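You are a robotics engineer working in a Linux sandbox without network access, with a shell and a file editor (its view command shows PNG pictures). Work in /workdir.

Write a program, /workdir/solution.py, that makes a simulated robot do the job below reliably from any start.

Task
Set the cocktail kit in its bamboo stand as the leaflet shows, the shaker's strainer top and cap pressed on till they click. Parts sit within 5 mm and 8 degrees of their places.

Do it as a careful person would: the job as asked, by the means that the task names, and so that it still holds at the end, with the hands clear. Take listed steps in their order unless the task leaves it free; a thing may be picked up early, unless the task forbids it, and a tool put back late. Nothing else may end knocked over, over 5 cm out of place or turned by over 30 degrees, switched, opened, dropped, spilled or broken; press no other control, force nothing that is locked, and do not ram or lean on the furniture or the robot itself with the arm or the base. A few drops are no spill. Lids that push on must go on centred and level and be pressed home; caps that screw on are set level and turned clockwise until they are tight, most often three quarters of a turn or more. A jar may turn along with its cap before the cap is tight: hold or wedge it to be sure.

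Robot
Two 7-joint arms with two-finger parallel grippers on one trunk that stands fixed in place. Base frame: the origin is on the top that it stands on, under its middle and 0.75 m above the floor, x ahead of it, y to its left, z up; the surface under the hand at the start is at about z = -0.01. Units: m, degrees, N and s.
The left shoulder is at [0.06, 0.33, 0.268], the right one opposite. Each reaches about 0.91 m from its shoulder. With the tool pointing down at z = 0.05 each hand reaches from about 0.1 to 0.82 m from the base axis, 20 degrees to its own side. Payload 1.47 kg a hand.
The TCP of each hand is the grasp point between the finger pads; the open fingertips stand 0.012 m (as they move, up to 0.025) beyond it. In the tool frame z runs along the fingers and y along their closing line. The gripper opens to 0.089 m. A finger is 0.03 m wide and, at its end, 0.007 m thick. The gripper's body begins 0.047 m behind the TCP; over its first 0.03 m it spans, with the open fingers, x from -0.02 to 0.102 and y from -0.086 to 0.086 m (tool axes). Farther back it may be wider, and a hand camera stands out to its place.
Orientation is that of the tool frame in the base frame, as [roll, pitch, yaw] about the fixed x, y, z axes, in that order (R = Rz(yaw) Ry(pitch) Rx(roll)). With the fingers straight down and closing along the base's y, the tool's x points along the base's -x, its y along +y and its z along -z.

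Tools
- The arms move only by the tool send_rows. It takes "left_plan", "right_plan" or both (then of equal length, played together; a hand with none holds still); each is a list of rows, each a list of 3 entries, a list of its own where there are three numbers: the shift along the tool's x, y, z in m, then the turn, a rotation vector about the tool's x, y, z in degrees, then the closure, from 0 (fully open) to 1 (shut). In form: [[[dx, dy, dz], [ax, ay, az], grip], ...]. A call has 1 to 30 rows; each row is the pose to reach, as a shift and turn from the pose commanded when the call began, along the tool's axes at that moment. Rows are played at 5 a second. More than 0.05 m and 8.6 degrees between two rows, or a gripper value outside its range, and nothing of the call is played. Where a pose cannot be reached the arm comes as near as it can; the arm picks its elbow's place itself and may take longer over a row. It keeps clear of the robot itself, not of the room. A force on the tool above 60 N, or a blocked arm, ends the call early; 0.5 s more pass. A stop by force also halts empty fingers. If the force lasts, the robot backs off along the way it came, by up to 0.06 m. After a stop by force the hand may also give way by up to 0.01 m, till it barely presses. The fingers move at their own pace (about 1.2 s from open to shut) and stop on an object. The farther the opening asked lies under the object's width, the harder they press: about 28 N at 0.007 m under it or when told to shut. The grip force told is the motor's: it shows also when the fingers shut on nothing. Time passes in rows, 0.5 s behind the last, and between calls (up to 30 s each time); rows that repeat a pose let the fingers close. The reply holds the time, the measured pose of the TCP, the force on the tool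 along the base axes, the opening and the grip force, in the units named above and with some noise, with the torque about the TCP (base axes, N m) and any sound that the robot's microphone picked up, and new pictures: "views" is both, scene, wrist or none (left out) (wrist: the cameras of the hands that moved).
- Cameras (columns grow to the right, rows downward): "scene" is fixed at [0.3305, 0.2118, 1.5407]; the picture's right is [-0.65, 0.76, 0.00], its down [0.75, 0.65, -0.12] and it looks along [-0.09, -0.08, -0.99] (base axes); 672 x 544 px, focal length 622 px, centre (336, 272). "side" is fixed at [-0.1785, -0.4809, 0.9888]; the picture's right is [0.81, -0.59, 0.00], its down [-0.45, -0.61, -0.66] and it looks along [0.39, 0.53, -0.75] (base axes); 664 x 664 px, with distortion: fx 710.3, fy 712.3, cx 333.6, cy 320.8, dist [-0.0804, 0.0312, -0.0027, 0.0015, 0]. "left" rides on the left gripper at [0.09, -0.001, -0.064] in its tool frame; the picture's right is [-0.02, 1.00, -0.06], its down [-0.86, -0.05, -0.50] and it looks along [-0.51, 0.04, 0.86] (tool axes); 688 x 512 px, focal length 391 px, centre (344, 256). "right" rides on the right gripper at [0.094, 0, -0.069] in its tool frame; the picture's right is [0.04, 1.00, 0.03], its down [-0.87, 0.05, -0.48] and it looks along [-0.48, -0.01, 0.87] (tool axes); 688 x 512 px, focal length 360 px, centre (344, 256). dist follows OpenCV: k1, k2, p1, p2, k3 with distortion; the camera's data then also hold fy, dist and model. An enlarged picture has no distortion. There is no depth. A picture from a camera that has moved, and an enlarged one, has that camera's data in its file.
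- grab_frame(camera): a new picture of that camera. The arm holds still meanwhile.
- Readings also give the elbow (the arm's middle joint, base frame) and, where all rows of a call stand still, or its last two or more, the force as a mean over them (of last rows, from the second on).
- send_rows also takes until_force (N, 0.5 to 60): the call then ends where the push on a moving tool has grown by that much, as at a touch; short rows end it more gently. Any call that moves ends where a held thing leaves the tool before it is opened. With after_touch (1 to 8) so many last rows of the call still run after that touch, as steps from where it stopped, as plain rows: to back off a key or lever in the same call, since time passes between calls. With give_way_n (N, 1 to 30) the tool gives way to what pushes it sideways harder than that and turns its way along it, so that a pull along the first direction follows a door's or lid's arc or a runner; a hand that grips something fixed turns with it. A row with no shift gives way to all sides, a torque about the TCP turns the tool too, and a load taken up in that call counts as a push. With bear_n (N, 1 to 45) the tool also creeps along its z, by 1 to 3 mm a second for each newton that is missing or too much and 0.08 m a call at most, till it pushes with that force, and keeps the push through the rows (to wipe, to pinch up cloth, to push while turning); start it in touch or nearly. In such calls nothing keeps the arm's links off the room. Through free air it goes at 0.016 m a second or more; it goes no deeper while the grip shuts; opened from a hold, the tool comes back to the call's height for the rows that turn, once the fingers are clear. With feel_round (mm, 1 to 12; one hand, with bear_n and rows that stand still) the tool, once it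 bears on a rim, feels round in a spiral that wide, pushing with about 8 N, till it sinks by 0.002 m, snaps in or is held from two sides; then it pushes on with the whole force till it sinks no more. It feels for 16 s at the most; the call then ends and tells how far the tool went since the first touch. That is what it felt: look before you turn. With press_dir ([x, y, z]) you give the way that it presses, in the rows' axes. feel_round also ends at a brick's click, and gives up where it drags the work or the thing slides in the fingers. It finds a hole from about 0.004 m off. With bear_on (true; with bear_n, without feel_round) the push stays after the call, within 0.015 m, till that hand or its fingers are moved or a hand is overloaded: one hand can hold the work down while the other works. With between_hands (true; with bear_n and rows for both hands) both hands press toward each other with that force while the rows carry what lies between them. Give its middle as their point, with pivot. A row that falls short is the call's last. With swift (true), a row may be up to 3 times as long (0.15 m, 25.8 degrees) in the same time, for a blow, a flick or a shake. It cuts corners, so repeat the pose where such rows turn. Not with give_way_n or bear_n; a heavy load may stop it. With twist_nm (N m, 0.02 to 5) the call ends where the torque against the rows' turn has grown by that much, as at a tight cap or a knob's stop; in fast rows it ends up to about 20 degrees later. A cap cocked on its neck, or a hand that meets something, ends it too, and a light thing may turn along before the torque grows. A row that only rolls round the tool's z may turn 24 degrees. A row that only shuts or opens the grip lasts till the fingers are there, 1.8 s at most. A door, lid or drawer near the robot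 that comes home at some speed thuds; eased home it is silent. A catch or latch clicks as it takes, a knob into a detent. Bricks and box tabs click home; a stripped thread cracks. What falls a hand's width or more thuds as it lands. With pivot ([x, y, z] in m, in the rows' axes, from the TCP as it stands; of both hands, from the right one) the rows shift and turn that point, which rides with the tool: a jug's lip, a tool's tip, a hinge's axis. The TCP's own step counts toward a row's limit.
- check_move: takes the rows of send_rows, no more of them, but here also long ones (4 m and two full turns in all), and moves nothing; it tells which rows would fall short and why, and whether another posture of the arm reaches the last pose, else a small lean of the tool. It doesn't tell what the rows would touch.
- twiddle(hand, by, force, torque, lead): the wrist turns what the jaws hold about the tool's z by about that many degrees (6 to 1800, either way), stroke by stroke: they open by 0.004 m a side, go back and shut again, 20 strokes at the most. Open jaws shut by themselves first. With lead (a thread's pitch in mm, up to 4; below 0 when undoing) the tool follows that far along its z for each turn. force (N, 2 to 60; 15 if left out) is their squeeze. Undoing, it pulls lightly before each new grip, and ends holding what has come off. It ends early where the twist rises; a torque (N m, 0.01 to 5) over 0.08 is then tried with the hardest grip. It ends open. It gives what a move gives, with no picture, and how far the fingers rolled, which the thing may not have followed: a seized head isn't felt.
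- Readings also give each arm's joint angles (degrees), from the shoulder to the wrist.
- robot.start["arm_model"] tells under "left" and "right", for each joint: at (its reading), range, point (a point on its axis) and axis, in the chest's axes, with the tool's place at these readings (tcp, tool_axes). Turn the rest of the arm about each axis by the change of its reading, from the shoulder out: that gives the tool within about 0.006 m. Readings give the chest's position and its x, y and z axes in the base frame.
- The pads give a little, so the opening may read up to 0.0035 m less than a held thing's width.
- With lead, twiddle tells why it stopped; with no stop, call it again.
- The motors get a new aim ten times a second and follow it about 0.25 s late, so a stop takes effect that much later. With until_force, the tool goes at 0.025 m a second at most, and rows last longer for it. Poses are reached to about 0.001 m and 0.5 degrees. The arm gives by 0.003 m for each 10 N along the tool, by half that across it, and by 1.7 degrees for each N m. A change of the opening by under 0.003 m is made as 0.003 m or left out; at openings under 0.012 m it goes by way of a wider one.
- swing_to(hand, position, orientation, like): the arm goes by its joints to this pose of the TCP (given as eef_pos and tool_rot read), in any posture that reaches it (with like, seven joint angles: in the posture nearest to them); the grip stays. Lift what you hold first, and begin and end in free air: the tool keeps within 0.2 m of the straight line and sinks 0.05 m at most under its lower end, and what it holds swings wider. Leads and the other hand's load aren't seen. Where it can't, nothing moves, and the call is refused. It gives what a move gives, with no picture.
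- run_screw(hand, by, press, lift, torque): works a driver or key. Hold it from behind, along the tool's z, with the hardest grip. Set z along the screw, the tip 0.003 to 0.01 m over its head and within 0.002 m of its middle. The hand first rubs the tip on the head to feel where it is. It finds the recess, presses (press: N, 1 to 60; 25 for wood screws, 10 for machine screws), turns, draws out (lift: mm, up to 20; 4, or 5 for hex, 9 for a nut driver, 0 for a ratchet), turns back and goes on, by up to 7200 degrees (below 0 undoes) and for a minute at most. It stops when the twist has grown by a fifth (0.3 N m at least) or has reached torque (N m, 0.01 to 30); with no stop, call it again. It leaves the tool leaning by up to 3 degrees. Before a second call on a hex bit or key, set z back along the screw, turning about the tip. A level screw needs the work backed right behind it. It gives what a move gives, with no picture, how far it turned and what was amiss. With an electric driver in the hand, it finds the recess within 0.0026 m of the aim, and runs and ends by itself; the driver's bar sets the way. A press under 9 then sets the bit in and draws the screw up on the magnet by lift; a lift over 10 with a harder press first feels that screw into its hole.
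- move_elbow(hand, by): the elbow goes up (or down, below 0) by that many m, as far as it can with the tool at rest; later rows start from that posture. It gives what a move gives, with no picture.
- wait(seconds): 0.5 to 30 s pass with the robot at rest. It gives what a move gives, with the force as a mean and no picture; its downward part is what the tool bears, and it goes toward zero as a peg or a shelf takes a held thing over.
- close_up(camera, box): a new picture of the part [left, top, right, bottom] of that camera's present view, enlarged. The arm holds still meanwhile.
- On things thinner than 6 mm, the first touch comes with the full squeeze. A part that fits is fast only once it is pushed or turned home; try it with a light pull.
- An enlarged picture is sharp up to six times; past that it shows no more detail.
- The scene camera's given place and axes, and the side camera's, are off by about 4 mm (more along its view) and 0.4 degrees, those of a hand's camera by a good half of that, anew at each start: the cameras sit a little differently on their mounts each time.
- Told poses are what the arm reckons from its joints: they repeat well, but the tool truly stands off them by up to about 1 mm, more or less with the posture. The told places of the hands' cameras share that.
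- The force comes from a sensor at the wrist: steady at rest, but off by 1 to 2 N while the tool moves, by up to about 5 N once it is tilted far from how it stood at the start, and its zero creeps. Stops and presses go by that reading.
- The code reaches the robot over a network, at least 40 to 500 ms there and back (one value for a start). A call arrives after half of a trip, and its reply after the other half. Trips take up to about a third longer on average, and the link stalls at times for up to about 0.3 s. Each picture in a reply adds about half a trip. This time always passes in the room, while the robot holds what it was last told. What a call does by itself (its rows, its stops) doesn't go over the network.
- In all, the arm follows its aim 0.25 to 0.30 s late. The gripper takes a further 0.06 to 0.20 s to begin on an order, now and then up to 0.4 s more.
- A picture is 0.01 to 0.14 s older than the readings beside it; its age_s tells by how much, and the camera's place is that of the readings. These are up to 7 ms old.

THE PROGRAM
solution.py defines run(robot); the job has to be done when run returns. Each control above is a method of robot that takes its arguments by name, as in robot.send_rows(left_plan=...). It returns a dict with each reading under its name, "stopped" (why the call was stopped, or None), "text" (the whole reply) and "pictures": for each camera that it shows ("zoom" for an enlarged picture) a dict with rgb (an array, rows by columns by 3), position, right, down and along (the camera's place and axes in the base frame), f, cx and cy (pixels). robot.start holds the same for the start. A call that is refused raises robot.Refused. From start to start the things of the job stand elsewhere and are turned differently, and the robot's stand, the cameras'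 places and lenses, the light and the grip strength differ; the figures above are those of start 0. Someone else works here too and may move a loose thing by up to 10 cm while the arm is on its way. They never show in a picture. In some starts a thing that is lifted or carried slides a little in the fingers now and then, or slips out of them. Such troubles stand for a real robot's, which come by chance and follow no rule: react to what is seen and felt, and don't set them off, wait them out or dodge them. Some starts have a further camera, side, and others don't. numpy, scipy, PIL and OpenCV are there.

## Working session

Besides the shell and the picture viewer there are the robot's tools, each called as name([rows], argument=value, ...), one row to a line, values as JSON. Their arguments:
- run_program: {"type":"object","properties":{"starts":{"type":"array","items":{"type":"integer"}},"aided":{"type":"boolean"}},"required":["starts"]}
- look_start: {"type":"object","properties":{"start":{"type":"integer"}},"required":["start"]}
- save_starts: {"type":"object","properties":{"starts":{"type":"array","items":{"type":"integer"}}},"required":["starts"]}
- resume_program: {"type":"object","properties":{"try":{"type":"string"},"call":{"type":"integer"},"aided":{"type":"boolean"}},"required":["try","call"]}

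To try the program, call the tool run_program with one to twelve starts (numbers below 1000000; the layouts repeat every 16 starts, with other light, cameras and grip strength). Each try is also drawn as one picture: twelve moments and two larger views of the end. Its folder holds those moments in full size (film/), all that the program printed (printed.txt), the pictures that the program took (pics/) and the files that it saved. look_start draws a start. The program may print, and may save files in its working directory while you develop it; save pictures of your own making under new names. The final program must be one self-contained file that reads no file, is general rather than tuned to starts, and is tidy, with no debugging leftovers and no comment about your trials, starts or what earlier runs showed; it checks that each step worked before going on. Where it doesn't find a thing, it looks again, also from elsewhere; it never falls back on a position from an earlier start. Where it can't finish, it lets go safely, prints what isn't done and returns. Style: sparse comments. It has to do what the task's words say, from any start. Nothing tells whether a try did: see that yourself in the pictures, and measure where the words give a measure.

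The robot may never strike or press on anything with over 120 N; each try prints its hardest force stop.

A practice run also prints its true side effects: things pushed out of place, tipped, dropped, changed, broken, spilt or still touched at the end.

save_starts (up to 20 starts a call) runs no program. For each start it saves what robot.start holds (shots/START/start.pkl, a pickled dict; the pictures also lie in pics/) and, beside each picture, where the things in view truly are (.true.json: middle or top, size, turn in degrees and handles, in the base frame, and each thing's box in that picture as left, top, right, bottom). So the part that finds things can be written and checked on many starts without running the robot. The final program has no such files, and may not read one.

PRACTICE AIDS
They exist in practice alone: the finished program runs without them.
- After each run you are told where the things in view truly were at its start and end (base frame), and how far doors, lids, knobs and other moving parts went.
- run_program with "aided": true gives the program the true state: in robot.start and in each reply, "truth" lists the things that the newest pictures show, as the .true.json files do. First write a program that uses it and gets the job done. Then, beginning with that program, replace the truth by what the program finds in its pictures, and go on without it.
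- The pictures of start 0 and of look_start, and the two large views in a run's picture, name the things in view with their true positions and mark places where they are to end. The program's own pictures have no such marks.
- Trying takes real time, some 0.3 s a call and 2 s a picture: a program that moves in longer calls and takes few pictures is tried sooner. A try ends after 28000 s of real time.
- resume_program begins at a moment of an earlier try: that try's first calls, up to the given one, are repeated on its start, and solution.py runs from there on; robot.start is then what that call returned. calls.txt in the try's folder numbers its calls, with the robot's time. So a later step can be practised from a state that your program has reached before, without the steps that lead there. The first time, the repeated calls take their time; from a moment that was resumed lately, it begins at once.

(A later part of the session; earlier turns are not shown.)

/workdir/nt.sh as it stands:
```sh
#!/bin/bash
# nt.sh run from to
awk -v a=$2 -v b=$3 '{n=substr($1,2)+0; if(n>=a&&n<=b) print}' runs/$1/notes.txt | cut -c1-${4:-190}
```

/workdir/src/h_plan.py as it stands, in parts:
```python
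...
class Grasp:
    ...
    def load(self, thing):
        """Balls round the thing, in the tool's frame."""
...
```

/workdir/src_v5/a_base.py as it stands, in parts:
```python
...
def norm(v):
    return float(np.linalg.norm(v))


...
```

View /workdir/v/m.png

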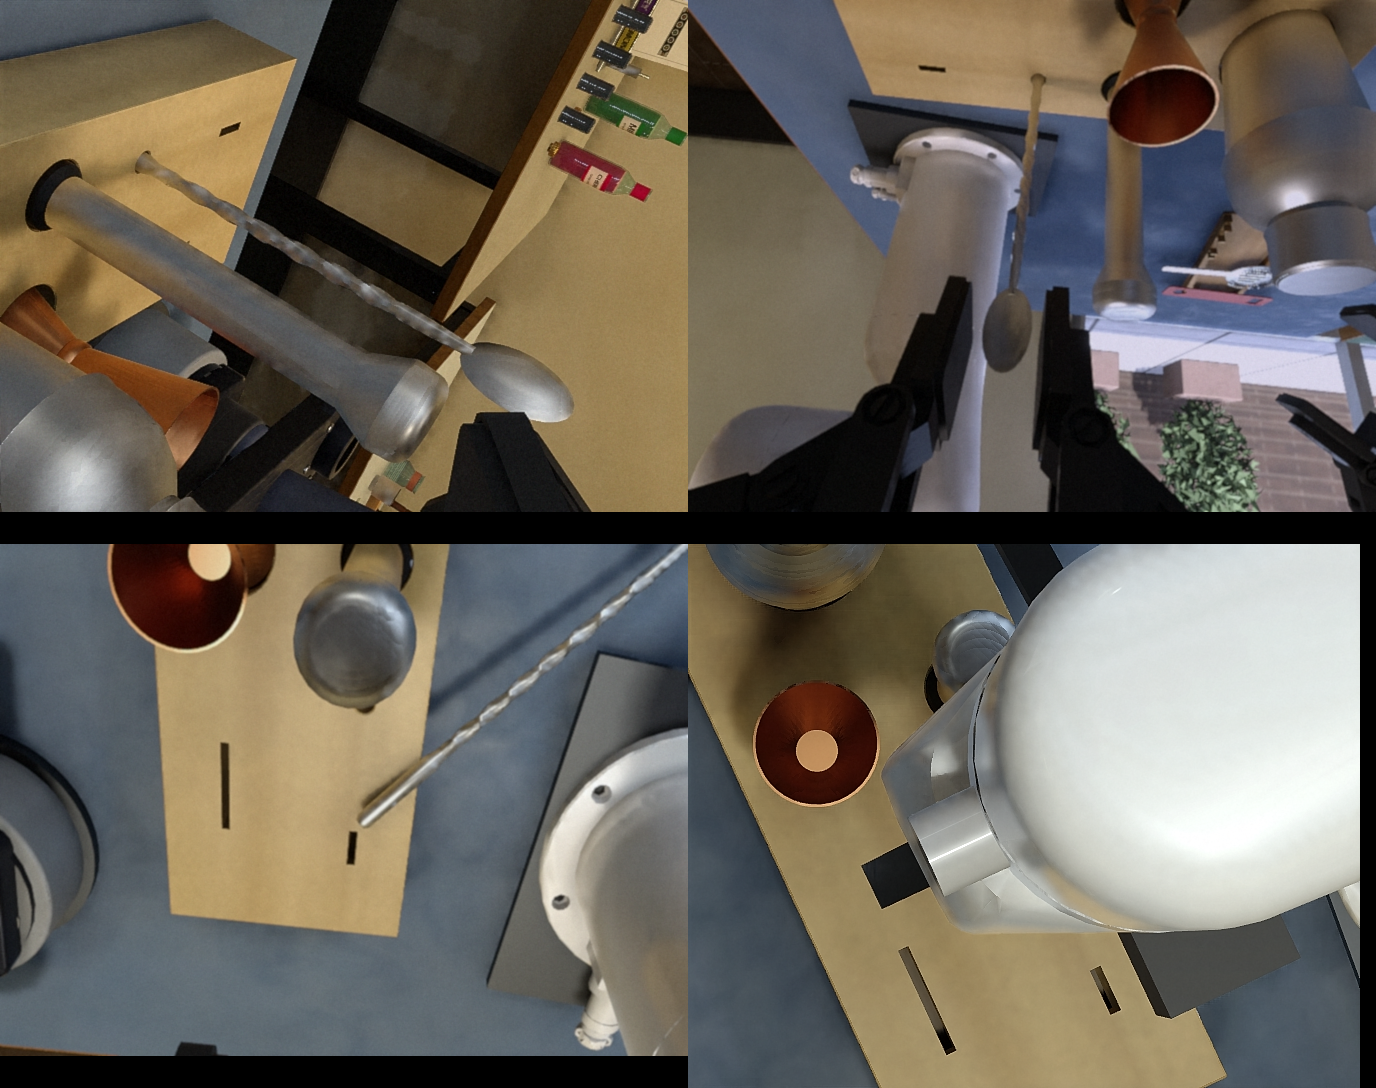

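```bash
cd /workdir; cat > /tmp/b.py <<'E'
import pickle,glob,numpy as np
np.set_printoptions(precision=2, suppress=True, linewidth=220)
for p in sorted(glob.glob('/workdir/runs/0[12]*/rec.pkl')):
    f=open(p,'rb'); C=[]
    while True:
        try: C.append(pickle.load(f))
        except Exception: break
    for i,(n,k,r) in enumerate(C):
        if n!='send_rows' or not isinstance(r,dict): continue
        for h in('left','right'):
            pl=k.get(h+'_plan')
            if pl and pl[-1][2]>0.999 and isinstance(C[i-1][2],dict) and abs(C[i-1][2].get(h+'_width',0)-0.04)<0.002 and r[h+'_width']<0.008 and r[h+'_eef_pos'][2]>0.15:
                t0=np.array(C[i-1][2][h+'_torque'])
                s=''
                for j in range(i,i+5):
                    if j<len(C) and isinstance(C[j][2],dict) and h+'_width' in C[j][2]:
                        q=C[j][2]; s+=' | w%4.1f t%.2f fz%4.1f'%(q[h+'_width']*1e3,np.linalg.norm((np.array(q[h+'_torque'])-t0)[:2]), q.get(h+'_mean force',q[h+'_ft_force'])[2]-C[i-1][2][h+'_ft_force'][2])
                print(p.split('/')[-2],i,h[0],s)
E
./py /tmp/b.py; grep -n "SPOON" src/e_shapes.py; sed -n '/^SPOON/,/^[A-Z]* =/p' src/e_shapes.py
```

```text
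012_start100 248 l  | w 5.1 t0.26 fz-0.0 | w10.1 t0.04 fz 0.3 | w22.6 t0.04 fz-0.1 | w22.6 t0.03 fz-0.3
012_start101 268 r  | w 5.6 t0.17 fz 0.1 | w 9.9 t0.01 fz 0.6 | w24.1 t0.03 fz 0.2 | w24.1 t0.04 fz-0.1
012_start102 300 r  | w 4.8 t0.25 fz 1.1 | w 7.9 t0.01 fz 3.4 | w22.8 t0.03 fz 1.7 | w22.8 t0.03 fz-0.2
012_start103 269 r  | w 4.9 t0.25 fz 1.1 | w 8.1 t0.03 fz 3.0 | w22.9 t0.05 fz 1.0 | w22.9 t0.03 fz-0.2
015_start104 338 r  | w 5.2 t0.25 fz 0.5 | w10.0 t0.10 fz 2.6 | w22.8 t0.10 fz 1.1 | w22.8 t0.08 fz 0.0
015_start104 444 r  | w 4.8 t0.18 fz 0.4 | w 8.0 t0.06 fz 2.6 | w22.8 t0.05 fz 0.8 | w22.8 t0.05 fz-0.2
015_start105 301 r  | w 5.1 t0.21 fz 0.6 | w 9.9 t0.03 fz 1.2 | w22.8 t0.04 fz 0.7 | w22.8 t0.04 fz-0.1
015_start106 242 l  | w 5.2 t0.21 fz-0.1 | w10.0 t0.03 fz 0.0 | w22.8 t0.03 fz-0.1 | w22.8 t0.03 fz-0.1
015_start107 562 r  | w 5.6 t0.18 fz 0.0 | w10.1 t0.04 fz 0.1 | w24.1 t0.03 fz 0.2 | w24.1 t0.04 fz 0.1
015_start108 330 l  | w 5.1 t0.26 fz 0.3 | w 9.9 t0.04 fz 1.6 | w22.8 t0.04 fz 0.5 | w22.8 t0.04 fz-0.4
015_start109 254 l  | w 5.2 t0.13 fz-0.1 | w10.0 t0.01 fz-0.3 | w22.9 t0.03 fz-0.3 | w22.9 t0.06 fz-0.4
016_start110 258 r  | w 5.6 t0.13 fz-0.1 | w10.0 t0.05 fz-0.2 | w24.0 t0.05 fz-0.2 | w24.0 t0.06 fz-0.1
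016_start111 339 l  | w 5.5 t0.18 fz 0.1 | w 9.9 t0.11 fz 0.0 | w24.1 t0.04 fz 0.2 | w24.1 t0.06 fz 0.4
016_start112 255 r  | w 5.2 t0.21 fz 0.8 | w 9.9 t0.03 fz 1.2 | w22.8 t0.09 fz 0.5 | w22.8 t0.05 fz-0.1
016_start113 254 r  | w 5.6 t0.09 fz 0.1 | w10.0 t0.01 fz 0.1 | w24.0 t0.03 fz 0.1 | w24.0 t0.06 fz 0.0
016_start114 251 l  | w 4.5 t0.39 fz 1.0 | w 8.0 t0.02 fz 3.4 | w22.7 t0.01 fz 1.9 | w22.7 t0.02 fz 0.1
016_start115 323 r  | w 5.3 t0.21 fz 0.5 | w 9.9 t0.04 fz 1.5 | w22.8 t0.02 fz 0.7 | w22.8 t0.09 fz-0.6
017_start200 688 r  | w 4.7 t0.35 fz 1.4 | w 8.2 t0.03 fz 4.0 | w22.6 t0.02 fz 3.4 | w22.6 t0.03 fz-0.1
017_start201 799 r  | w 5.2 t0.20 fz 0.7 | w 9.9 t0.04 fz 1.2 | w22.8 t0.01 fz 0.6 | w22.8 t0.02 fz-0.4
017_start202 588 l  | w 5.2 t0.01 fz 0.2 | w10.0 t0.04 fz 0.2 | w22.7 t0.04 fz-0.1 | w22.7 t0.13 fz-0.2
017_start203 678 l  | w 5.6 t0.13 fz-0.1 | w 9.9 t0.03 fz-0.1 | w23.9 t0.02 fz-0.0 | w23.9 t0.02 fz-0.5
018_start204 399 l  | w 5.3 t0.24 fz 0.6 | w 5.3 t0.22 fz 1.3 | w10.1 t0.05 fz 0.5 | w22.8 t0.04 fz-0.1 | w22.8 t0.03 fz-0.4
018_start204 411 l  | w 4.8 t0.38 fz 1.7 | w 4.8 t0.34 fz 2.8 | w 7.9 t0.03 fz 3.7 | w22.8 t0.03 fz 0.5 | w22.8 t0.00 fz 0.1
018_start205 718 r  | w 5.5 t0.16 fz 0.2 | w 5.5 t0.21 fz 0.1 | w 9.9 t0.04 fz 0.0 | w24.1 t0.03 fz-0.1 | w24.1 t0.03 fz-0.4
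018_start206 294 l  | w 5.9 t0.07 fz 0.0 | w 5.9 t0.03 fz 0.0 | w10.1 t0.02 fz-0.0 | w24.1 t0.01 fz-0.0 | w24.1 t0.01 fz-0.2
018_start206 306 l  | w 5.6 t0.13 fz 0.1 | w 5.6 t0.26 fz-0.2 | w10.1 t0.07 fz-0.2 | w24.1 t0.05 fz-0.2 | w24.1 t0.06 fz 0.0
018_start207 342 r  | w 5.5 t0.22 fz 0.2 | w 5.5 t0.23 fz 0.3 | w 9.9 t0.08 fz-0.0 | w24.1 t0.05 fz-0.1 | w24.1 t0.07 fz-0.2
019_start208 359 r  | w 5.3 t0.22 fz 0.6 | w 5.3 t0.22 fz 1.4 | w10.1 t0.05 fz 0.6 | w22.7 t0.06 fz-0.1 | w22.7 t0.05 fz-0.3
019_start209 336 l  | w 5.6 t0.20 fz 0.3 | w 5.6 t0.22 fz 0.6 | w10.0 t0.05 fz 0.7 | w24.0 t0.02 fz 0.2 | w24.0 t0.03 fz-0.3
020_start116 232 l  | w 5.1 t0.14 fz 0.0 | w 5.1 t0.13 fz 0.1 | w 9.9 t0.05 fz 0.1 | w22.8 t0.05 fz-0.1 | w22.8 t0.05 fz-0.6
020_start117 291 l  | w 5.6 t0.15 fz 0.3 | w 5.6 t0.15 fz 0.2 | w10.0 t0.03 fz 0.1 | w24.1 t0.05 fz 0.1 | w24.1 t0.05 fz 0.0
020_start118 251 r  | w 5.3 t0.18 fz 0.2 | w 5.3 t0.19 fz 0.6 | w 9.9 t0.02 fz 0.7 | w22.9 t0.00 fz-0.2 | w22.9 t0.04 fz-0.4
020_start119 280 r  | w 4.8 t0.25 fz 1.2 | w 4.8 t0.24 fz 2.3 | w 8.1 t0.04 fz 2.7 | w22.7 t0.05 fz 0.8 | w22.7 t0.04 fz 0.1
020_start120 236 r  | w 5.3 t0.14 fz 0.0 | w 4.8 t0.16 fz 0.1 | w 8.0 t0.01 fz 0.7 | w22.8 t0.02 fz 0.2 | w22.8 t0.04 fz-0.1
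020_start121 289 r  | w 5.1 t0.21 fz 0.4 | w 5.1 t0.23 fz 0.9 | w 9.9 t0.04 fz 0.6 | w22.7 t0.05 fz 0.1 | w22.7 t0.05 fz 0.1
021_start122 274 l  | w 5.2 t0.12 fz 0.2 | w 5.2 t0.13 fz 0.3 | w10.0 t0.02 fz 0.4 | w22.9 t0.01 fz 0.0 | w22.9 t0.03 fz-0.2
021_start123 252 l  | w 5.6 t0.17 fz-0.1 | w 5.6 t0.16 fz-0.1 | w 9.9 t0.02 fz-0.2 | w24.1 t0.02 fz-0.2 | w24.1 t0.06 fz-0.1
021_start124 256 l  | w 5.1 t0.44 fz-0.1 | w 5.1 t0.43 fz 0.3 | w 9.9 t0.06 fz 1.2 | w22.8 t0.04 fz 1.0 | w22.8 t0.02 fz-0.1
021_start125 248 l  | w 5.3 t0.20 fz 0.1 | w 5.3 t0.22 fz 0.1 | w 9.9 t0.03 fz-0.1 | w22.8 t0.01 fz-0.1 | w22.8 t0.03 fz 0.2
021_start126 257 r  | w 6.1 t0.21 fz-0.0 | w 6.1 t0.24 fz-0.0 | w10.1 t0.03 fz 0.1 | w23.9 t0.03 fz 0.2 | w23.9 t0.04 fz 0.5
021_start127 317 l  | w 5.6 t0.13 fz-0.0 | w 5.6 t0.12 fz-0.0 | w10.0 t0.01 fz-0.1 | w24.0 t0.03 fz-0.1 | w24.0 t0.05 fz 0.2
021_start127 328 l  | w 5.6 t0.04 fz 0.0 | w 5.6 t0.08 fz 0.0 | w10.0 t0.07 fz-0.2 | w24.0 t0.08 fz-0.2 | w24.0 t0.06 fz 0.0
021_start127 339 l  | w 5.6 t0.17 fz 0.0 | w 5.6 t0.19 fz 0.7 | w10.0 t0.01 fz 0.5 | w24.0 t0.01 fz 0.4 | w24.0 t0.02 fz 0.1
021_start128 278 r  | w 5.3 t0.18 fz 1.0 | w 5.3 t0.20 fz 0.7 | w10.0 t0.03 fz 1.1 | w22.8 t0.05 fz 1.0 | w22.8 t0.04 fz 0.0
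021_start129 329 r  | w 5.6 t0.15 fz 0.1 | w 5.6 t0.16 fz 0.1 | w10.0 t0.12 fz 0.1 | w24.1 t0.11 fz 0.3 | w24.1 t0.13 fz 0.3
022_start130 233 l  | w 4.8 t0.23 fz 0.3 | w 4.8 t0.26 fz 0.8 | w 8.0 t0.07 fz 3.2 | w22.7 t0.01 fz 1.0 | w22.7 t0.03 fz 0.5
022_start131 241 r  | w 5.3 t0.14 fz-0.0 | w 5.3 t0.15 fz-0.1 | w 9.9 t0.04 fz-0.1 | w22.8 t0.06 fz-0.1 | w22.8 t0.03 fz-0.1
022_start132 237 l  | w 5.3 t0.21 fz 0.4 | w 5.3 t0.21 fz 0.7 | w10.0 t0.02 fz 0.6 | w22.8 t0.03 fz 0.3 | w22.8 t0.02 fz-0.1
022_start133 243 r  | w 5.6 t0.13 fz-0.1 | w 5.6 t0.19 fz-0.2 | w10.0 t0.02 fz-0.2 | w24.0 t0.04 fz 0.0 | w24.0 t0.03 fz-0.2
022_start134 272 r  | w 5.1 t0.16 fz 0.4 | w 5.1 t0.21 fz 0.9 | w10.0 t0.05 fz 1.3 | w22.7 t0.04 fz 1.2 | w22.7 t0.02 fz-0.2
022_start135 307 r  | w 5.3 t0.34 fz 0.2 | w 5.3 t0.35 fz 0.1 | w 9.9 t0.03 fz 0.4 | w22.9 t0.02 fz-0.1 | w22.9 t0.02 fz-0.3
022_start136 235 r  | w 5.3 t0.40 fz 0.0 | w 5.3 t0.37 fz 0.2 | w 9.9 t0.05 fz 1.7 | w22.8 t0.04 fz 2.3 | w22.8 t0.02 fz-0.3
022_start137 352 r  | w 5.1 t0.19 fz 0.4 | w 5.1 t0.22 fz 0.9 | w 9.9 t0.05 fz 0.5 | w22.7 t0.05 fz 0.3 | w22.7 t0.09 fz 0.2
025_start213 309 l  | w 5.8 t0.09 fz-0.3 | w 5.8 t0.12 fz-0.2 | w 9.9 t0.03 fz-0.2 | w24.0 t0.01 fz-0.3 | w24.0 t0.09 fz-0.3
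025_start215 237 r  | w 4.8 t0.33 fz 1.5 | w 4.8 t0.32 fz 2.6 | w 7.9 t0.06 fz 2.2 | w22.9 t0.08 fz 0.6 | w22.9 t0.04 fz 0.1
025_start216 283 r  | w 4.8 t0.23 fz 1.2 | w 4.8 t0.24 fz 2.5 | w 8.1 t0.05 fz 3.9 | w22.8 t0.04 fz 0.2 | w22.8 t0.04 fz-0.1
025_start225 293 l  | w 5.2 t0.13 fz 0.1 | w 5.2 t0.17 fz 0.2 | w10.1 t0.02 fz 0.1 | w22.9 t0.02 fz 0.0 | w22.9 t0.02 fz-0.2
026_start146 266 l  | w 4.8 t0.32 fz 1.0 | w 4.8 t0.32 fz 2.6 | w 8.0 t0.09 fz 4.1 | w22.8 t0.05 fz 0.5 | w22.8 t0.04 fz-0.2
026_start148 274 l  | w 5.3 t0.16 fz-0.1 | w 5.3 t0.20 fz-0.2 | w10.1 t0.03 fz-0.0 | w22.7 t0.03 fz-0.0 | w22.7 t0.04 fz-0.3
026_start149 239 r  | w 5.6 t0.20 fz 0.1 | w 5.6 t0.22 fz 0.1 | w10.0 t0.01 fz 0.3 | w24.1 t0.03 fz 0.2 | w24.1 t0.02 fz-0.2
026_start150 326 r  | w 5.1 t0.32 fz 1.3 | w 5.1 t0.32 fz 2.4 | w 9.9 t0.03 fz 2.6 | w22.7 t0.03 fz 0.8 | w22.7 t0.03 fz 0.0
026_start151 249 l  | w 4.9 t0.36 fz 0.8 | w 4.9 t0.38 fz 2.0 | w 8.1 t0.06 fz 3.2 | w22.7 t0.06 fz 2.6 | w22.7 t0.04 fz-0.2
026_start152 251 r  | w 4.8 t0.28 fz-0.0 | w 4.8 t0.27 fz-0.1 | w 8.1 t0.08 fz 0.7 | w22.7 t0.10 fz-0.1 | w22.7 t0.02 fz-0.2
026_start153 291 l  | w 5.2 t0.16 fz-0.1 | w 5.2 t0.18 fz 0.0 | w 9.9 t0.02 fz 0.7 | w22.8 t0.01 fz 0.5 | w22.8 t0.01 fz 0.0
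026_start154 235 l  | w 5.3 t0.21 fz 0.1 | w 5.3 t0.24 fz-0.1 | w10.1 t0.08 fz 0.6 | w22.9 t0.04 fz 1.0 | w22.9 t0.02 fz-0.2
026_start155 347 l  | w 5.6 t0.19 fz-0.0 | w 5.6 t0.21 fz-0.1 | w10.0 t0.03 fz-0.1 | w24.0 t0.03 fz-0.1 | w24.0 t0.03 fz-0.2
026_start157 247 l  | w 5.1 t0.25 fz 0.2 | w 5.1 t0.25 fz 0.1 | w10.1 t0.07 fz-0.0 | w22.6 t0.08 fz-0.0 | w22.6 t0.02 fz-0.1
152:SPOON = Shape("bar spoon", [
SPOON = Shape("bar spoon", [
    Lathe([(2.5, 0), (3.45, 1), (3.45, 42), (2.55, 50), (2.55, 151), (1.8, 174)], [(3.2, 0.5)]),
    Stretched(Lathe([(1, 0), (4, 0.5), (7, 1.6), (9.5, 3.2), (11.4, 5)], [(11.4, 5)], 2),
              FACE_ON.T * (1, 1.68, 1), (0, 4.4, 193)),
], [drum(3.5, 0, 50), drum(2.6, 50, 173), box((-11.4, -1, 173), (11.4, 4.5, 212))],
    [(-90, 16.6), (-90, 3.5)], roughness=0.35)

STRAINER = Shape("cocktail strainer", [
```

```bash
cd /workdir; cat src/k_scout.py
```

```text
# ------------------------------------------------------ knowing the table

LOOSE = (TIN, TOP, JIGGER, STRAINER, OPENER, MUDDLER, SPOON, REST, CAP)
PART_OF = {part.shape: part for part in PARTS}
DOUBT = 0.7 * MM


def is_seen(fit):
    return fit.trust > {REST: 0.36, TIN: 0.46, SPOON: 0.53}.get(fit.thing.shape, 0.5)


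class Scout(Bench):
    """Finds the things on the table, and finds them again."""

    def survey(self):
        self.floor = -0.005
        self.unexplored = [box((0.25, -1, 0), (1.5, 1, 0.31)), box((-0.5, -1, 0), (0.25, 1, 0.12))]
        for arm in self.arms.values():
            self.steer(arm, backed(arm.aim, 0, max(0.44 - arm.aim[2, 3], 0)))
        for arm in self.arms.values():
            self.park(arm)
        views = [self.rig.look(camera) for camera in self.rig.lenses]
        for attempt in range(4):
            self.find_table(views)
            views += self.overview(0.06 * attempt)
            self.find_table(views)
            for shape, step in ((STAND, 0.007), (LEAFLET, 0.012)):
                traces = Traces(views, self.things[TABLE].corners(), step)
                self.things.pop(shape, None)
                self.adopt([fit for scale in (0.93, 1, 1.07)
                            for fit in search(traces, shape.resting(self.floor, scale)[0], self.things, 0.002)])
            if STAND in self.things and (LEAFLET in self.things or attempt):
                break
        else:
            raise Failed("the stand was not found")
        self.unexplored = [box((-0.5, -1, 0), (1.5, 1, 0.115))]
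        self.planner.settle(self.things[TABLE], self.obstacles())
        views += self.calibrate(views)
        self.find_loose(views, self.things[TABLE].corners())
        for shape in LOOSE:
            if shape not in self.things:
                self.find_loose(views + self.overview(0.08), self.things[TABLE].corners())
        self.unexplored = []

    def find_table(self, views):
        traces = Traces(views, np.array([(-0.6, -1.15), (1.25, 1.15)]), 0.02)
        for _, table in traces.guesses(TABLE.resting(self.floor, 1)[0]):
            if all(on_top_of(table, arm.base) for arm in self.arms.values()):
                note("table", table.middle, azimuth(table.pose[:3, 0]) / DEG)  #DEV
                self.things[TABLE] = table
                self.surroundings = place_solids(table.pose, SURROUNDINGS, MM)
                return
        raise Failed("the table was not found")

    def overview(self, scatter):
        """Pictures of the whole table."""
        spots = [(x, y, 0.02) for x in (-0.38, 0, 0.38) for y in (-0.13, 0.13)]
        spots = self.things[TABLE].point(spots + RANDOM.uniform(-1, 1, (6, 3)) * (scatter, scatter, 0))
        spots = spots[np.argsort(spots[:, 1])]
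        views = []
        for arm, own in zip(self.arms.values(), (spots[3:], spots[2::-1])):
            self.park(self.mate(arm))
            for spot in own:
                if self.watch(arm, spot + 0.08 * CROSS, lambda d: -8 * d[2], distances=(0.5,), tilts=(8, 20, 30, 45),
                              without=tuple(self.things)):
                    views.append(self.rig.look(arm.hand))
        self.park(self.arms["right"])
        return views + [self.rig.look(camera) for camera in self.rig.fixed if scatter]

    def look_round(self, points, frame_points, distances):
        """Pictures of some points from the fixed cameras and, by each hand, from two sides."""
        views, sides = [], []
        for arm in self.arms.values():
            self.park(self.mate(arm))
            for _ in range(2):
                if self.watch(arm, points, lambda d: sum(3 * d @ side for side in sides) + RANDOM.uniform(0, 0.3),
                              distances=distances, tilts=(20, 35)):
                    views.append(self.rig.look(arm.hand, frame_points))
                    sides.append(unit(self.rig.camera(arm.hand)[:3, 3] - points.mean(0)) * (1, 1, 0))
        self.park(self.arms["right"])
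        return list(filter(None, views + [self.rig.look(camera, frame_points) for camera in self.rig.fixed]))

    def calibrate(self, far_views):
        """Measures the stand and the cameras' errors against each other; gives the new views."""
        stand, views = self.things[STAND], []
        marks = stand.point([(x, y, 0.052) for x in (-0.12, 0, 0.12) for y in (-0.04, 0.04)])
        for _ in range(3):
            views += self.look_round(marks, stand.corners(0.015), (0.3, 0.38))
            stand = Fit(stand, best_views(views + far_views, stand, self.room(STAND)),
                        on_table(0.003, DEG, 0.004, scale=0.02), doubt=0.002).thing
            if result := calibrate(stand, views + far_views):
                self.things[STAND], self.floor = result[0], result[0].pose[2, 3]
                self.things[TABLE].pose[2, 3] = self.floor
                self.rig.fixes.update(result[1])
                for view in views + far_views:
                    view.pose = view.told @ self.rig.fixes[view.camera]
                return views
        raise Failed("the stand could not be measured")

    def adopt(self, fits):
        best = best_fit(fits)
        note("found", [f"{fit.thing.shape.name} {fit.score:.2f}/{fit.trust:.2f}+{fit.bonus:.2f} {np.round(fit.thing.middle * 1e3)} {fit.thing.pose[2, 1:3].round(1)}" for fit in sorted(fits, key=lambda fit: -fit.trust - fit.bonus)[:2]])  #DEV
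        if best and is_seen(best):
            self.things[best.thing.shape] = best.thing

    def find_loose(self, views, area, fallen=None):
        """Looks for each thing whose place is not known; the fallen one may lie at any angle."""
        traces = Traces(views, area, 0.003, [self.things[shape] for shape in (STAND, LEAFLET) if shape in self.things])
        for shape in LOOSE:
            if shape not in self.things:
                fits = self.fits_in_cradle(views) if shape is REST else self.fits_in_place(PART_OF[shape], views, DOUBT)
                for k, resting in enumerate(shape.resting(self.floor, self.things[STAND].scale)):
                    for fit in search(traces, resting, self.things, DOUBT):
                        fit.bonus = 0.04 * (k == 0)
                        fits.append(fit)
                self.adopt(fits + (self.fits_anyhow(shape, views, area) if shape is fallen else []))

    def fits_anyhow(self, shape, views, area):
        """Fits of a part that leans on something, or lies on the stand or across the rest."""
        stand, room = self.things[STAND], self.room(REST)
        lines = [apply(T, BOX_EDGES * half) for T, half, _ in stand.solids() + self.things[TABLE].solids()]
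        lines.append(stand.dashes(stand.middle + EZ))
        hiding = [thing for each, thing in self.things.items() if each not in (TABLE, STAND, REST)]
        traces = Traces(views, area, 0.004, hiding, lines)
        guesses = [guess for level in (0, 0.01, STAND_TOP * stand.scale)
                   for thing in shape.leaning(self.floor + level, stand.scale) for guess in traces.guesses(thing)[:4]]
        tried, fits = [], []
        for _, guess in sorted(guesses, key=lambda guess: -guess[0]):
            nearby = sum(norm(guess.middle - spot) < 0.03 for spot in tried)
            if len(tried) < 24 and nearby < 8 and has_room(guess, self.things, 0.4 * shape.length):
                tried.append(guess.middle)
                seeing = best_views(views, guess, room)
                for reach in (0.005, 0.002):
                    fit = Fit(guess, seeing, anyhow(guess, reach), room=room, doubt=DOUBT)
                    guess = fit.thing
                if has_room(guess, self.things, 0.4 * shape.length) and on_top_of(self.things[TABLE], guess.middle):
                    fit.trust -= 0.04
                    fits.append(fit)
        return fits

    def fits_in_cradle(self, views):
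        """Fits of the tool rest with the muddler in its cradle; the tools hide its ends."""
        fits = []
        if muddler := self.things.get(MUDDLER):
            along, room = heading(azimuth(muddler.pose[:3, 2])), self.room()
            under, ways = vec(*muddler.middle[:2], self.floor), freedom([along * 0.005, EZ * MM], [EZ * 2 * DEG])
            for sign, slide in itertools.product((1, -1), (-0.016, 0, 0.016)):
                T = upright(under + along * slide, azimuth(along) + sign * 90 * DEG)
                guess = Thing(REST, T @ pose(EX * CRADLE * muddler.scale), muddler.scale)
                fits.append(Fit(guess, best_views(views, guess, room), ways, muddler.middle, 8, room, DOUBT))
                fits[-1].bonus = 0.12
        return fits

    def fits_in_place(self, part, views, doubt=0.0):
        """Fits of a part in its opening, from home to barely in."""
        fits = []
        if base := self.things.get(part.base):
            room, seated = self.room(part.shape), part.seated(base)
            ways = on_table(MM, 0 if part.shape.turned else 6 * DEG, 2.5 * MM, 1.5 * DEG)
            views, mouth = best_views(views, seated, room), part.above(base, 0)[:3, 3]
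            for rise in np.arange(0, part.depth * base.scale, 0.007):
                fits.append(Fit(seated.at(shifted(seated.pose, EZ * rise)), views, ways, mouth, room=room, doubt=doubt))
                fits[-1].bonus = 0.04 * (rise == 0)
        return fits

    def sits(self, part):
        """Whether the part was last seen in its place."""
        if part.shape not in self.things or part.base not in self.things:
            return False
        thing, seated = self.things[part.shape], part.seated(self.things[part.base])
        return gap(thing.pose, seated.pose)[0] < 0.0045 and between(thing.pose[:3, 2], seated.pose[:3, 2]) < 6 * DEG

    def review(self, views):
        """Follows the stand if it was moved, and forgets the things that are no longer where they were."""
        stand, settled = self.things[STAND], [part.shape for part in PARTS if self.sits(part)]
        for shape in (STAND, *LOOSE):
            if (thing := self.things.get(shape)) and shape not in settled:
                room = self.room(shape)
                fit = Fit(thing, best_views(views, thing, room), on_table(0.002, DEG), room=room, doubt=DOUBT)
                if fit.share > 0.5 and fit.score < (0.3 if shape is REST else 0.45):
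                    note("lost", shape.name, fit.score)  #DEV
                    del self.things[shape]
                elif is_seen(fit) and gap(fit.thing.pose, thing.pose)[0] > 0.0015:
                    self.things[shape] = fit.thing
        if STAND not in self.things:
            traces = Traces(views, stand.corners(0.15), 0.005)
            self.adopt(search(traces, STAND.resting(self.floor, stand.scale)[0], {}, DOUBT))
        new = self.things.get(STAND, stand)
        self.things[STAND] = stand.at(upright((*new.pose[:2, 3], self.floor), azimuth(new.pose[:3, 0])))
        for shape in settled:
            self.things[shape].pose = self.things[STAND].pose @ inverse(stand.pose) @ self.things[shape].pose

    def look_again(self, near, fallen=None):
        """Brings what is known round a place up to date."""
        near = vec(*near[:2], self.floor)
        views = self.look_round(near + 0.07 * CROSS + 0.055 * EZ, near + 0.25 * CROSS, (0.38,))
        self.review(views)
        self.find_loose(views, near + 0.3 * CROSS, fallen)
        keep("again", views, *(thing for shape, thing in self.things.items() if shape in LOOSE))  #DEV

    def refind(self, shape, near):
        for scatter in (0.03, 0.1):
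            if shape not in self.things and near is not None:
                self.look_again(near, shape)
            if shape not in self.things:
                views = self.overview(scatter)
                self.review(views)
                self.find_loose(views, self.things[TABLE].corners(), shape)
        if shape not in self.things:
            raise Missing("it was not found")
```

```bash
cd /workdir && for d in runs/025_* runs/026_*; do echo -n "$d: "; grep -E "take |blocked|dab|sunk|TROUBLE" $d/notes.txt | awk '{ if ($3=="take") {printf " | %s", $5=="left"||$5=="right"?$4:$5; if ($NF!="None") printf "(H)"} else if ($3=="blocked") printf " B"; else if ($3=="dab") printf "."; else if ($3=="sunk") printf " S"; else printf " T" }'; echo; done; ./nt.sh 026_start152 355 520 170 | grep -v "anchor\|dab"
```

```text
runs/025_start213:  | tin S | top S | cap S | jigger B................ B.. S | muddler S | spoon T | spoon B. S | strainer(H) B................ B. S | opener(H) T | opener(H) B..... S
runs/025_start215:  | tin S | top S | cap S | jigger B. S | muddler S | spoon S | strainer(H) B......... S | opener(H) T | opener(H) S
runs/025_start216:  | tin S | top S | cap S | jigger B... S | muddler S | spoon T | spoon S | strainer(H) B.. S | opener(H) B.. S
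runs/025_start225:  | tin S | top T | top S | cap S | jigger B..... S | muddler B. S | spoon S | strainer(H) B... S | opener B.. S
runs/026_start146:  | tin T | tin S | top S | cap S | jigger S | muddler S | spoon S | strainer B. S | opener S
runs/026_start147: 
runs/026_start148:  | tin T | tin S | top S | cap S | jigger B................ S | muddler S | spoon S | strainer S | opener S
runs/026_start149:  | tin S | top S | cap S | jigger S | muddler S | spoon S | strainer(H) B......... S | opener(H) S
runs/026_start150:  | tin T T | tin S | top S | cap S | jigger B................ S | muddler S | spoon S | strainer B. S | opener S
runs/026_start151:  | tin S | top S | cap S | jigger S | muddler S | spoon S | strainer(H) B....... S | opener(H) B.. S
runs/026_start152:  | tin S | top S | cap S | jigger B..... S | muddler S | spoon S T T | strainer(H) B................ B................ B................ B................ B................ B................ B................ B................ S | opener(H) S | spoon(H) T | spoon(H) T T
runs/026_start153:  | tin S | top S | cap S | jigger S | muddler S | spoon S | strainer S | opener S
runs/026_start154:  | tin S | top S | cap S | jigger S | muddler S | spoon S | strainer B. S | opener S
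runs/026_start155:  | tin S | top T | top S | cap T | cap S | jigger S | muddler S | spoon T | spoon S T | strainer S | opener S
runs/026_start156: 
runs/026_start157:  | tin S | top S | cap S | jigger B.. S | muddler S | spoon(H) S | strainer(H) S | opener(H) S
[355 656]   in hand [0.9  0.88] [ 0.13  1.25 -1.1 ] 0.3988
[358 663]   width 0.0104 0.01182
[369 683]   in hand [0.72 0.68] [-1.38 -0.01  1.19] 2.683
[369 683]   at [-3.66  0.4  81.11] 2.699
[372 686]   in hand [0.82 0.68] [ 0.36 -0.28 -0.06] 0.7689
[372 686]   at [ 0.71 -0.58  7.7 ] 0.6045
[373 689]     ! send_rows stopped in row 12 (left hand): the force on the tool changed by as much as was asked; the commanded pose now l 
[373 689]   blocked [0.84 0.18 1.3 ] [-0.1  0.1  0.4]
[391 719]   in hand [0.84 0.65] [-0.69  0.74  0.17] 1.235
[391 719]   at [-1.06  1.37  1.23] 1.046
[397 723]   in hand [0.75 0.69 0.68] [ 0.38 -0.57 -0.23] 1.064
[397 723]   at [ 1.73 -1.97  7.63] 0.7774
[403 728]   in hand [0.84 0.68 0.69] [ 0.1  -0.3   0.05] 0.4102
[403 728]   at [ 0.27 -0.9   7.87] 0.3882
[404 731]     ! send_rows stopped in row 12 (left hand): the force on the tool changed by as much as was asked; the commanded pose now l 
[404 731]   blocked [ 0.17 -0.41  1.07] [ 0.1 -0.2  0.6]
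[422 761]   in hand [0.78 0.64] [0.06 0.34 0.08] 0.1617
[422 761]   at [ 0.44 -0.71  1.16] 0.3671
[428 765]   in hand [0.85 0.7  0.71] [ 0.05 -0.33 -0.24] 0.1707
[428 765]   at [-0.59 -0.48  7.81] 0.1436
[429 768]     ! send_rows stopped in row 11 (left hand): the force on the tool changed by as much as was asked; the commanded pose now l 
[429 768]   blocked [-0.39 -0.5   0.91] [-0.3  0.   0.5]
[447 798]   in hand [0.88 0.65] [-0.57  0.72 -0.03] 1.226
[447 798]   at [-2.14  1.64  0.85] 1.227
[453 802]   in hand [0.85 0.69 0.68] [ 0.25 -0.08  0.18] 0.4388
[453 802]   at [-0.33 -0.26  8.28] 0.2292
[454 806]     ! send_rows stopped in row 11 (left hand): the force on the tool changed by as much as was asked; the commanded pose now l 
[454 806]   blocked [-0.12 -0.18  0.98] [0.1 0.2 0.7]
[472 835]   in hand [0.78 0.67] [ 0.17 -0.5   0.1 ] 0.9415
[472 835]   at [ 1.43 -1.88  0.97] 1.173
[478 840]   in hand [0.82 0.68 0.69] [ 0.29 -0.23 -0.13] 0.35
[478 840]   at [-0.67 -0.54  8.18] 0.4004
[479 844]     ! send_rows stopped in row 12 (left hand): the force on the tool changed by as much as was asked; the commanded pose now l 
[479 844]   blocked [-0.97  0.39  0.98] [-0.4 -0.1  0.8]
[497 873]   in hand [0.88 0.64] [-1.05  0.85  0.23] 1.09
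[497 873]   at [-2.69  2.17  1.37] 1.215
[506 881]   in hand [0.72 0.69] [ 2.05 -2.14 -0.05] 1.385
[506 881]   at [ 4.49 -4.22 80.07] 1.248
[509 884]   in hand [0.92 0.68] [-1.55  2.   -0.22] 1.323
[509 884]   at [-3.61  2.74  8.23] 1.341
[512 886]   in hand [0.84 0.67] [-0.13 -0.03  0.18] 0.1819
[512 886]   at [ 0.32 -0.46  8.11] 0.1643
[513 890]     ! send_rows stopped in row 12 (left hand): the force on the tool changed by as much as was asked; the commanded pose now l 
[513 890]   blocked [ 0.34 -0.26  1.11] [-0.2  0.2  0.4]
```

```bash
cd /workdir && ./nt.sh 026_start152 513 680 170 | grep -v "anchor\|dab"; ./nt.sh 026_start152 400 423 170; ls runs/026_start152/k[3-6]*; ./nt.sh 026_start148 0 400 170 | grep -B3 -A24 blocked
```

```text
[513 890]     ! send_rows stopped in row 12 (left hand): the force on the tool changed by as much as was asked; the commanded pose now l 
[513 890]   blocked [ 0.34 -0.26  1.11] [-0.2  0.2  0.4]
[531 920]   in hand [0.78 0.66] [ 0.54 -0.32 -0.22] 0.8517
[531 920]   at [ 2.5  -1.85  0.96] 0.9972
[539 931]   in hand [0.8  0.45 0.69] [ 0.42 -0.46  0.15] 0.3801
[539 931]   at [-0.25 -1.37  7.98] 0.3422
[540 934]     ! send_rows stopped in row 12 (left hand): the force on the tool changed by as much as was asked; the commanded pose now l 
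[540 934]   blocked [-0.31 -0.13  0.91] [0.1 0.2 0.7]
[558 964]   in hand [0.89 0.73] [-0.44  0.88  0.27] 1.285
[558 964]   at [2.27 1.61 1.33] 1.087
[565 970]   in hand [0.81 0.47 0.7 ] [ 0.13 -0.91  0.  ] 1.266
[565 970]   at [ 1.33 -1.42  7.89] 1.177
[566 974]     ! send_rows stopped in row 12 (left hand): the force on the tool changed by as much as was asked; the commanded pose now l 
[566 974]   blocked [0.55 0.37 1.1 ] [0.  0.1 0.3]
[584 1004]   in hand [0.71 0.74] [-1.19  0.08  0.22] 1.832
[584 1004]   at [-3.51 -1.8   1.28] 1.709
[591 1010]   in hand [0.49 0.74 0.83] [ 1.65 -0.32 -0.33] 2.051
[591 1010]   at [ 5.27 -2.94  7.72] 2.109
[594 1013]   in hand [0.43 0.73 0.85] [0.09 0.03 0.07] 0.466
[594 1013]   at [ 0.42 -0.89  8.43] 0.3582
[596 1021]     ! send_rows stopped in row 15 (left hand): the force on the tool changed by as much as was asked; the commanded pose now l 
[596 1021]   sunk [ -0.4    0.2  -36.99] [-2.3 -1.8  1. ]
[601 1025]   check [0.65 0.77] [ -0.27   2.33 -36.5 ] 1.093 
[601 1025] direct inf
[601 1025] handover 1.517
[601 1025] take bottle opener right h66 w35.9 a60+ pad(-6,9) h142 w2.4 a0+ pad(0,18)
[607 1042]   before grasp right 0.6381 1 [-0.09 -0.36 -1.02]
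[609 1043]   before grasp right 0.8187 1 [ 1.12 -0.2  -1.98]
[611 1048]   width 0.0364 0.03593
[619 1060]   in hand [0.92 0.87] [ 0.35  1.96 -0.07] 2.27
[622 1067]   width 0.0023 0.002364
[633 1086]   in hand [0.84 0.74] [-0.85 -0.06 -0.27] 0.8362
[633 1086]   at [-0.64 -0.36 79.86] 0.7992
[636 1089]   in hand [0.61 0.74] [0.52 0.   0.47] 0.2199
[636 1089]   at [-0.35  0.21  8.23] 0.2561
[638 1097]     ! send_rows stopped in row 15 (left hand): the force on the tool changed by as much as was asked; the commanded pose now l 
[638 1097]   sunk [ -0.29   0.96 -37.41] [-1.3 -0.9  0.6]
[643 1102]   check [0.73 0.72] [ -0.23   0.43 -37.67] 0.2132 
[666 1139] inspect shaker tin 0.6225 0.5337 [ -0.76   0.82 -30.5 ] 
[666 1139] inspect strainer top 0.7746 0.9441 [ 0.53 -0.81 -3.9 ] 
[666 1139] inspect shaker cap 0.7951 1 [ -0.38  -1.64 -11.77] 
[666 1139] inspect jigger 0.7678 1 [-0.36 -0.47 -9.09] 
[666 1139] inspect muddler 0.8152 0.8208 [ -0.43  -0.08 -36.72] 
[666 1139] inspect cocktail strainer 0.7166 0.9097 [  0.36   0.08 -35.63] 
[666 1139] inspect bottle opener 0.8274 0.7647 [ -0.18  -0.3  -36.27] 
[400 726]   anchor right 0.9407 0.3906 [-0.25  0.07  0.32  0.36  0.03 -0.32]
[402 728]   anchor left 0.9456 0.332 [ 0.21  0.08  0.04 -0.12  0.14  0.47]
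[403 728]   anchor right 0.942 0.3906 [-0.29  0.09  0.33  0.37  0.03 -0.35]
[403 728]   in hand [0.84 0.68 0.69] [ 0.1  -0.3   0.05] 0.4102
[403 728]   at [ 0.27 -0.9   7.87] 0.3882
[404 731]     ! send_rows stopped in row 12 (left hand): the force on the tool changed by as much as was asked; the commanded pose now l 
[404 731]   blocked [ 0.17 -0.41  1.07] [ 0.1 -0.2  0.6]
[405 733]   dab [-0.06  0.62  1.19] [0.1 0.9 4.1]
[406 735]   dab [-0.19 -0.77  1.19] [0.2 0.5 4. ]
[407 737]   dab [ 0.08 -0.09  1.19] [0.3 1.  4.1]
[408 739]   dab [-1.31  0.53  1.04] [0.8 0.8 4.1]
[409 740]   dab [-0.04 -1.97  1.1 ] [0.2 0.6 3.3]
[410 742]   dab [0.01 1.45 0.99] [0.2 0.7 4. ]
[411 744]   dab [-0.48 -0.32  1.1 ] [0.3 0.5 3.8]
[412 746]   dab [ 0.17 -1.08  1.19] [0.3 0.9 4.2]
[413 748]   dab [0.04 1.94 1.1 ] [0.2 0.6 3. ]
[414 750]   dab [-0.63 -2.24  0.99] [0.1 0.6 3.9]
[415 751]   dab [0.18 1.   0.99] [0.3 0.7 4.1]
[416 753]   dab [-0.67  0.48  1.19] [0.3 0.7 4. ]
[417 755]   dab [ 0.05 -2.08  1.1 ] [0.3 0.6 3.6]
[418 757]   dab [0.41 2.92 1.12] [-0.1  0.7  4. ]
[419 759]   dab [-0.97 -1.6   0.99] [0.  0.5 3.7]
[420 761]   dab [ 0.41 -0.83  1.09] [0.2 0.7 4.1]
[421 761]   anchor left 0.9482 0.3164 [ 0.17  0.2   0.13 -0.17 -0.    0.41]
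[422 761]   anchor right 0.8988 0.3906 [-0.14 -0.04  0.35  0.43  0.12 -0.23]
[422 761]   in hand [0.78 0.64] [0.06 0.34 0.08] 0.1617
[422 761]   at [ 0.44 -0.71  1.16] 0.3671
runs/026_start152/k315_034_again.jpg
runs/026_start152/k342_035_strainer.jpg
runs/026_start152/k345_036_strainer.jpg
runs/026_start152/k355_037_strainer.jpg
runs/026_start152/k369_038_strainer.jpg
runs/026_start152/k372_039_strainer.jpg
runs/026_start152/k391_040_strainer.jpg
runs/026_start152/k397_041_strainer.jpg
runs/026_start152/k403_042_strainer.jpg
runs/026_start152/k422_043_strainer.jpg
runs/026_start152/k428_044_strainer.jpg
runs/026_start152/k447_045_strainer.jpg
runs/026_start152/k453_046_strainer.jpg
runs/026_start152/k472_047_strainer.jpg
runs/026_start152/k478_048_strainer.jpg
runs/026_start152/k497_049_strainer.jpg
runs/026_start152/k506_050_strainer.jpg
runs/026_start152/k509_051_strainer.jpg
runs/026_start152/k512_052_strainer.jpg
runs/026_start152/k531_053_strainer.jpg
runs/026_start152/k539_054_strainer.jpg
runs/026_start152/k558_055_strainer.jpg
runs/026_start152/k565_056_strainer.jpg
runs/026_start152/k584_057_strainer.jpg
runs/026_start152/k591_058_strainer.jpg
runs/026_start152/k594_059_strainer.jpg
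runs/026_start152/k601_060_check.jpg
runs/026_start152/k607_061_opener.jpg
runs/026_start152/k609_062_opener.jpg
runs/026_start152/k619_063_opener.jpg
runs/026_start152/k633_064_opener.jpg
runs/026_start152/k636_065_opener.jpg
runs/026_start152/k643_066_check.jpg
[180 283]   in hand [0.81 0.78] [-1.05  0.18 -0.32] 0.5859
[180 283]   at [-0.01  0.1   7.27] 0.7721
[181 287]     ! send_rows stopped in row 13 (left hand): the force on the tool changed by as much as was asked; the commanded pose now l 
[181 287]   blocked [0.9  0.29 0.17] [-0.2 -0.3  0.9]
[182 289]   dab [-0.31  0.55  0.18] [-1.   0.5  5.7]
[183 291]   dab [-1.21 -0.72  0.08] [-0.5  0.4  5.5]
[184 293]   dab [ 0.81 -0.19  0.18] [-1.5  0.6  5.9]
[185 295]   dab [-1.34  0.7   0.18] [-0.8  0.2  5.7]
[186 296]   dab [-0.49 -2.29  0.28] [-0.8  0.7  5.7]
[187 298]   dab [0.23 1.65 0.28] [-1.7  0.5  6.2]
[188 300]   dab [-2.5  -0.76  0.18] [-0.7  0.4  5.6]
[189 302]   dab [ 2.04 -1.39  0.27] [-0.8  0.5  5.1]
[190 304]   dab [-1.11  2.08  0.27] [-1.   0.1  5.4]
[191 306]   dab [-1.45 -2.48  0.18] [-0.9  1.6  5.9]
[192 308]   dab [1.54 0.33 0.18] [-1.4  1.1  6.1]
[193 309]   dab [-2.91  0.36 -0.02] [-0.9  0.3  5.5]
[194 311]   dab [ 0.94 -2.93  0.08] [-0.6  0.2  4.8]
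[195 313]   dab [0.37 2.3  0.17] [-0.8  0.1  5.6]
[196 315]   dab [-2.72 -2.55 -0.02] [-0.6  1.   5.8]
[197 317]   dab [ 2.79 -1.13  0.08] [-1.   0.2  5.6]
[198 317]   anchor left 0.9454 0.4023 [-0.28  1.08  0.35  0.54  0.52 -0.35]
[199 317]   anchor right 0.7766 0.3281 [ 0.81  0.12  0.33  0.38 -0.55 -0.28]
[199 317]   in hand [0.78 0.78] [0.43 0.06 0.41] 0.3651
[199 317]   at [ 2.86 -0.65  0.49] 0.468
[201 319]   anchor left 0.9369 0.4336 [-0.21  1.07  0.19  0.56  0.36 -0.44]
[202 319]   anchor right 0.8094 0.3555 [ 1.08  0.14  0.3   0.45 -0.27  0.29]
[205 324]   anchor left 0.9243 0.4297 [-0.25  1.1   0.18  0.61  0.41 -0.39]
[206 324]   anchor right 0.8883 0.2969 [ 0.37  0.45  0.73  0.01  0.47 -0.13]
```

```bash
cd /workdir && R=runs/026_start152; python3 -c "
import cv2
for f in ['k403_042_strainer','k594_059_strainer']:
    print(cv2.imread('$R/'+f+'.jpg').shape)
"; python3 mont.py v/m.png 1 1 $R/k403_042_strainer.jpg $R/k594_059_strainer.jpg; cat src/j_work.py | sed -n 85,139p; sed -n '/^STRAINER/,/^OPENER/p' src/e_shapes.py
```

```text
(512, 2064, 3)
(512, 2064, 3)

    def can_follow(self, arm, track, room):
        return bool(follow(arm, [track], room, self.mate(arm).bulk(), start=arm.q))

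    def watch(self, arm, points, prefer, avoid=NO_BALLS, distances=(0.24, 0.34), tilts=(35, 50, 65), without=()):
        """Takes a hand's camera to where it sees the points; prefer prices the direction that it looks from."""
        room, middle = self.obstacles(), points.mean(0)
        others = np.vstack([self.mate(arm).bulk(), avoid])
        screens, sight_room = np.vstack([MAST, avoid if len(avoid) else others]), self.room(*without)
        spots = []
        for bearing, tilt, distance in itertools.product(np.arange(16) * 22.5 * DEG, np.radians(tilts), distances):
            direction = math.cos(tilt) * EZ + math.sin(tilt) * heading(bearing)
            eye = middle + direction * distance
            share = (sight_room.shows(eye, points) & ~screened(eye, points, screens)).mean()
            if share > 0.5:
                spots.append((prefer(direction) + 8 * (1 - share) + 4 * distance, direction, distance))
        spots.sort(key=lambda spot: spot[0])
        best = []
        for i in range(0, len(spots), 16):
            if best and spots[i][0] + 0.8 > best[0][0]:
                break
            options = [(cost, looking_at(arm, middle, direction, distance, roll))
                       for cost, direction, distance in spots[i:i + 16] for roll in np.arange(6) * 60 * DEG]
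            ways = follow(arm, [[T] for _, T in options], room, others, tries=3, entry=LOOK_GAPS)
            best = sorted(best + [(cost + options[k][0], q[0]) for cost, k, q in ways], key=lambda way: way[0])
        for _, q in best[:12:4]:
            try:
                self.travel(arm, q)
                self.rig.wait(0.5)
                return True
            except Blocked:
                continue
        return False

    def look_at_stand(self, points, near, extra=()):
        """Views of the points; a camera with the stand in sight is corrected so that it shows it where it is."""
        stand, room = self.things[STAND], self.room(STAND, extra=extra)
        ways = freedom(np.eye(3) * 1.2 * MM, np.eye(3) * 0.25 * DEG)
        patch = near * (1, 1, 0) + EZ * stand.point(EZ * STAND_TOP)[2] + 0.055 * CROSS
        corrected, plain, amiss = [], [], False
        for camera in (*HANDS, *self.rig.fixed):
            if len(corrected) < 2 and (view := self.rig.look(camera, np.vstack([points, patch]))):
                fit = Fit(stand, [view], ways, near, room=room)
                note("  anchor", view.camera, fit.score, fit.share, fit.steps)  #DEV
                if fit.score > 0.55:
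                    view.pose = stand.pose @ inverse(fit.thing.pose) @ view.pose
                    view.ignore(stand)
                    corrected.append(view)
                elif fit.share:
                    amiss = True
                elif camera in HANDS:
                    plain.append(view)
        if amiss and not corrected:
            raise Shifted("the stand is not where it was")
        return corrected + plain
STRAINER = Shape("cocktail strainer", [
    Plate([[(-7.5, 92), (-7.5, 4), (-5, 0), (5, 0), (7.5, 4), (7.5, 92)]
           + [(34 * math.sin(a), 124 - 34 * math.cos(a)) for a in np.linspace(0.36, 2 * math.pi - 0.36, 40)]],
          [-1.25, 1.25], FACE_ON, 4),
    Plate([oblong(x, 124, 3.6, 36 - abs(x) * 2 / 3)[::-1] for x in (-18, -9, 0, 9, 18)], [-1.25, 1.25], FACE_ON, 9),
], [box((-7.5, -1.25, 0), (7.5, 1.25, 92)), (pose((0, -5, 124), FACE_ON.T), vec(0, 0, 6.5), 34.5)],
    [(-90, 15.3), (-90, 1.3), (90, 11)], roughness=0.2)

COIL = Shape("coil", [
    Plate([[(r * math.sin(a), 124 + r * math.cos(a)) for r in (26, 30)] for a in np.linspace(-1.8, 1.8, 60)],
          [7], FACE_ON, closed=False),
], [box((-34, -11, 90), (34, 0, 158))])

OPENER = Shape("bottle opener", [
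```

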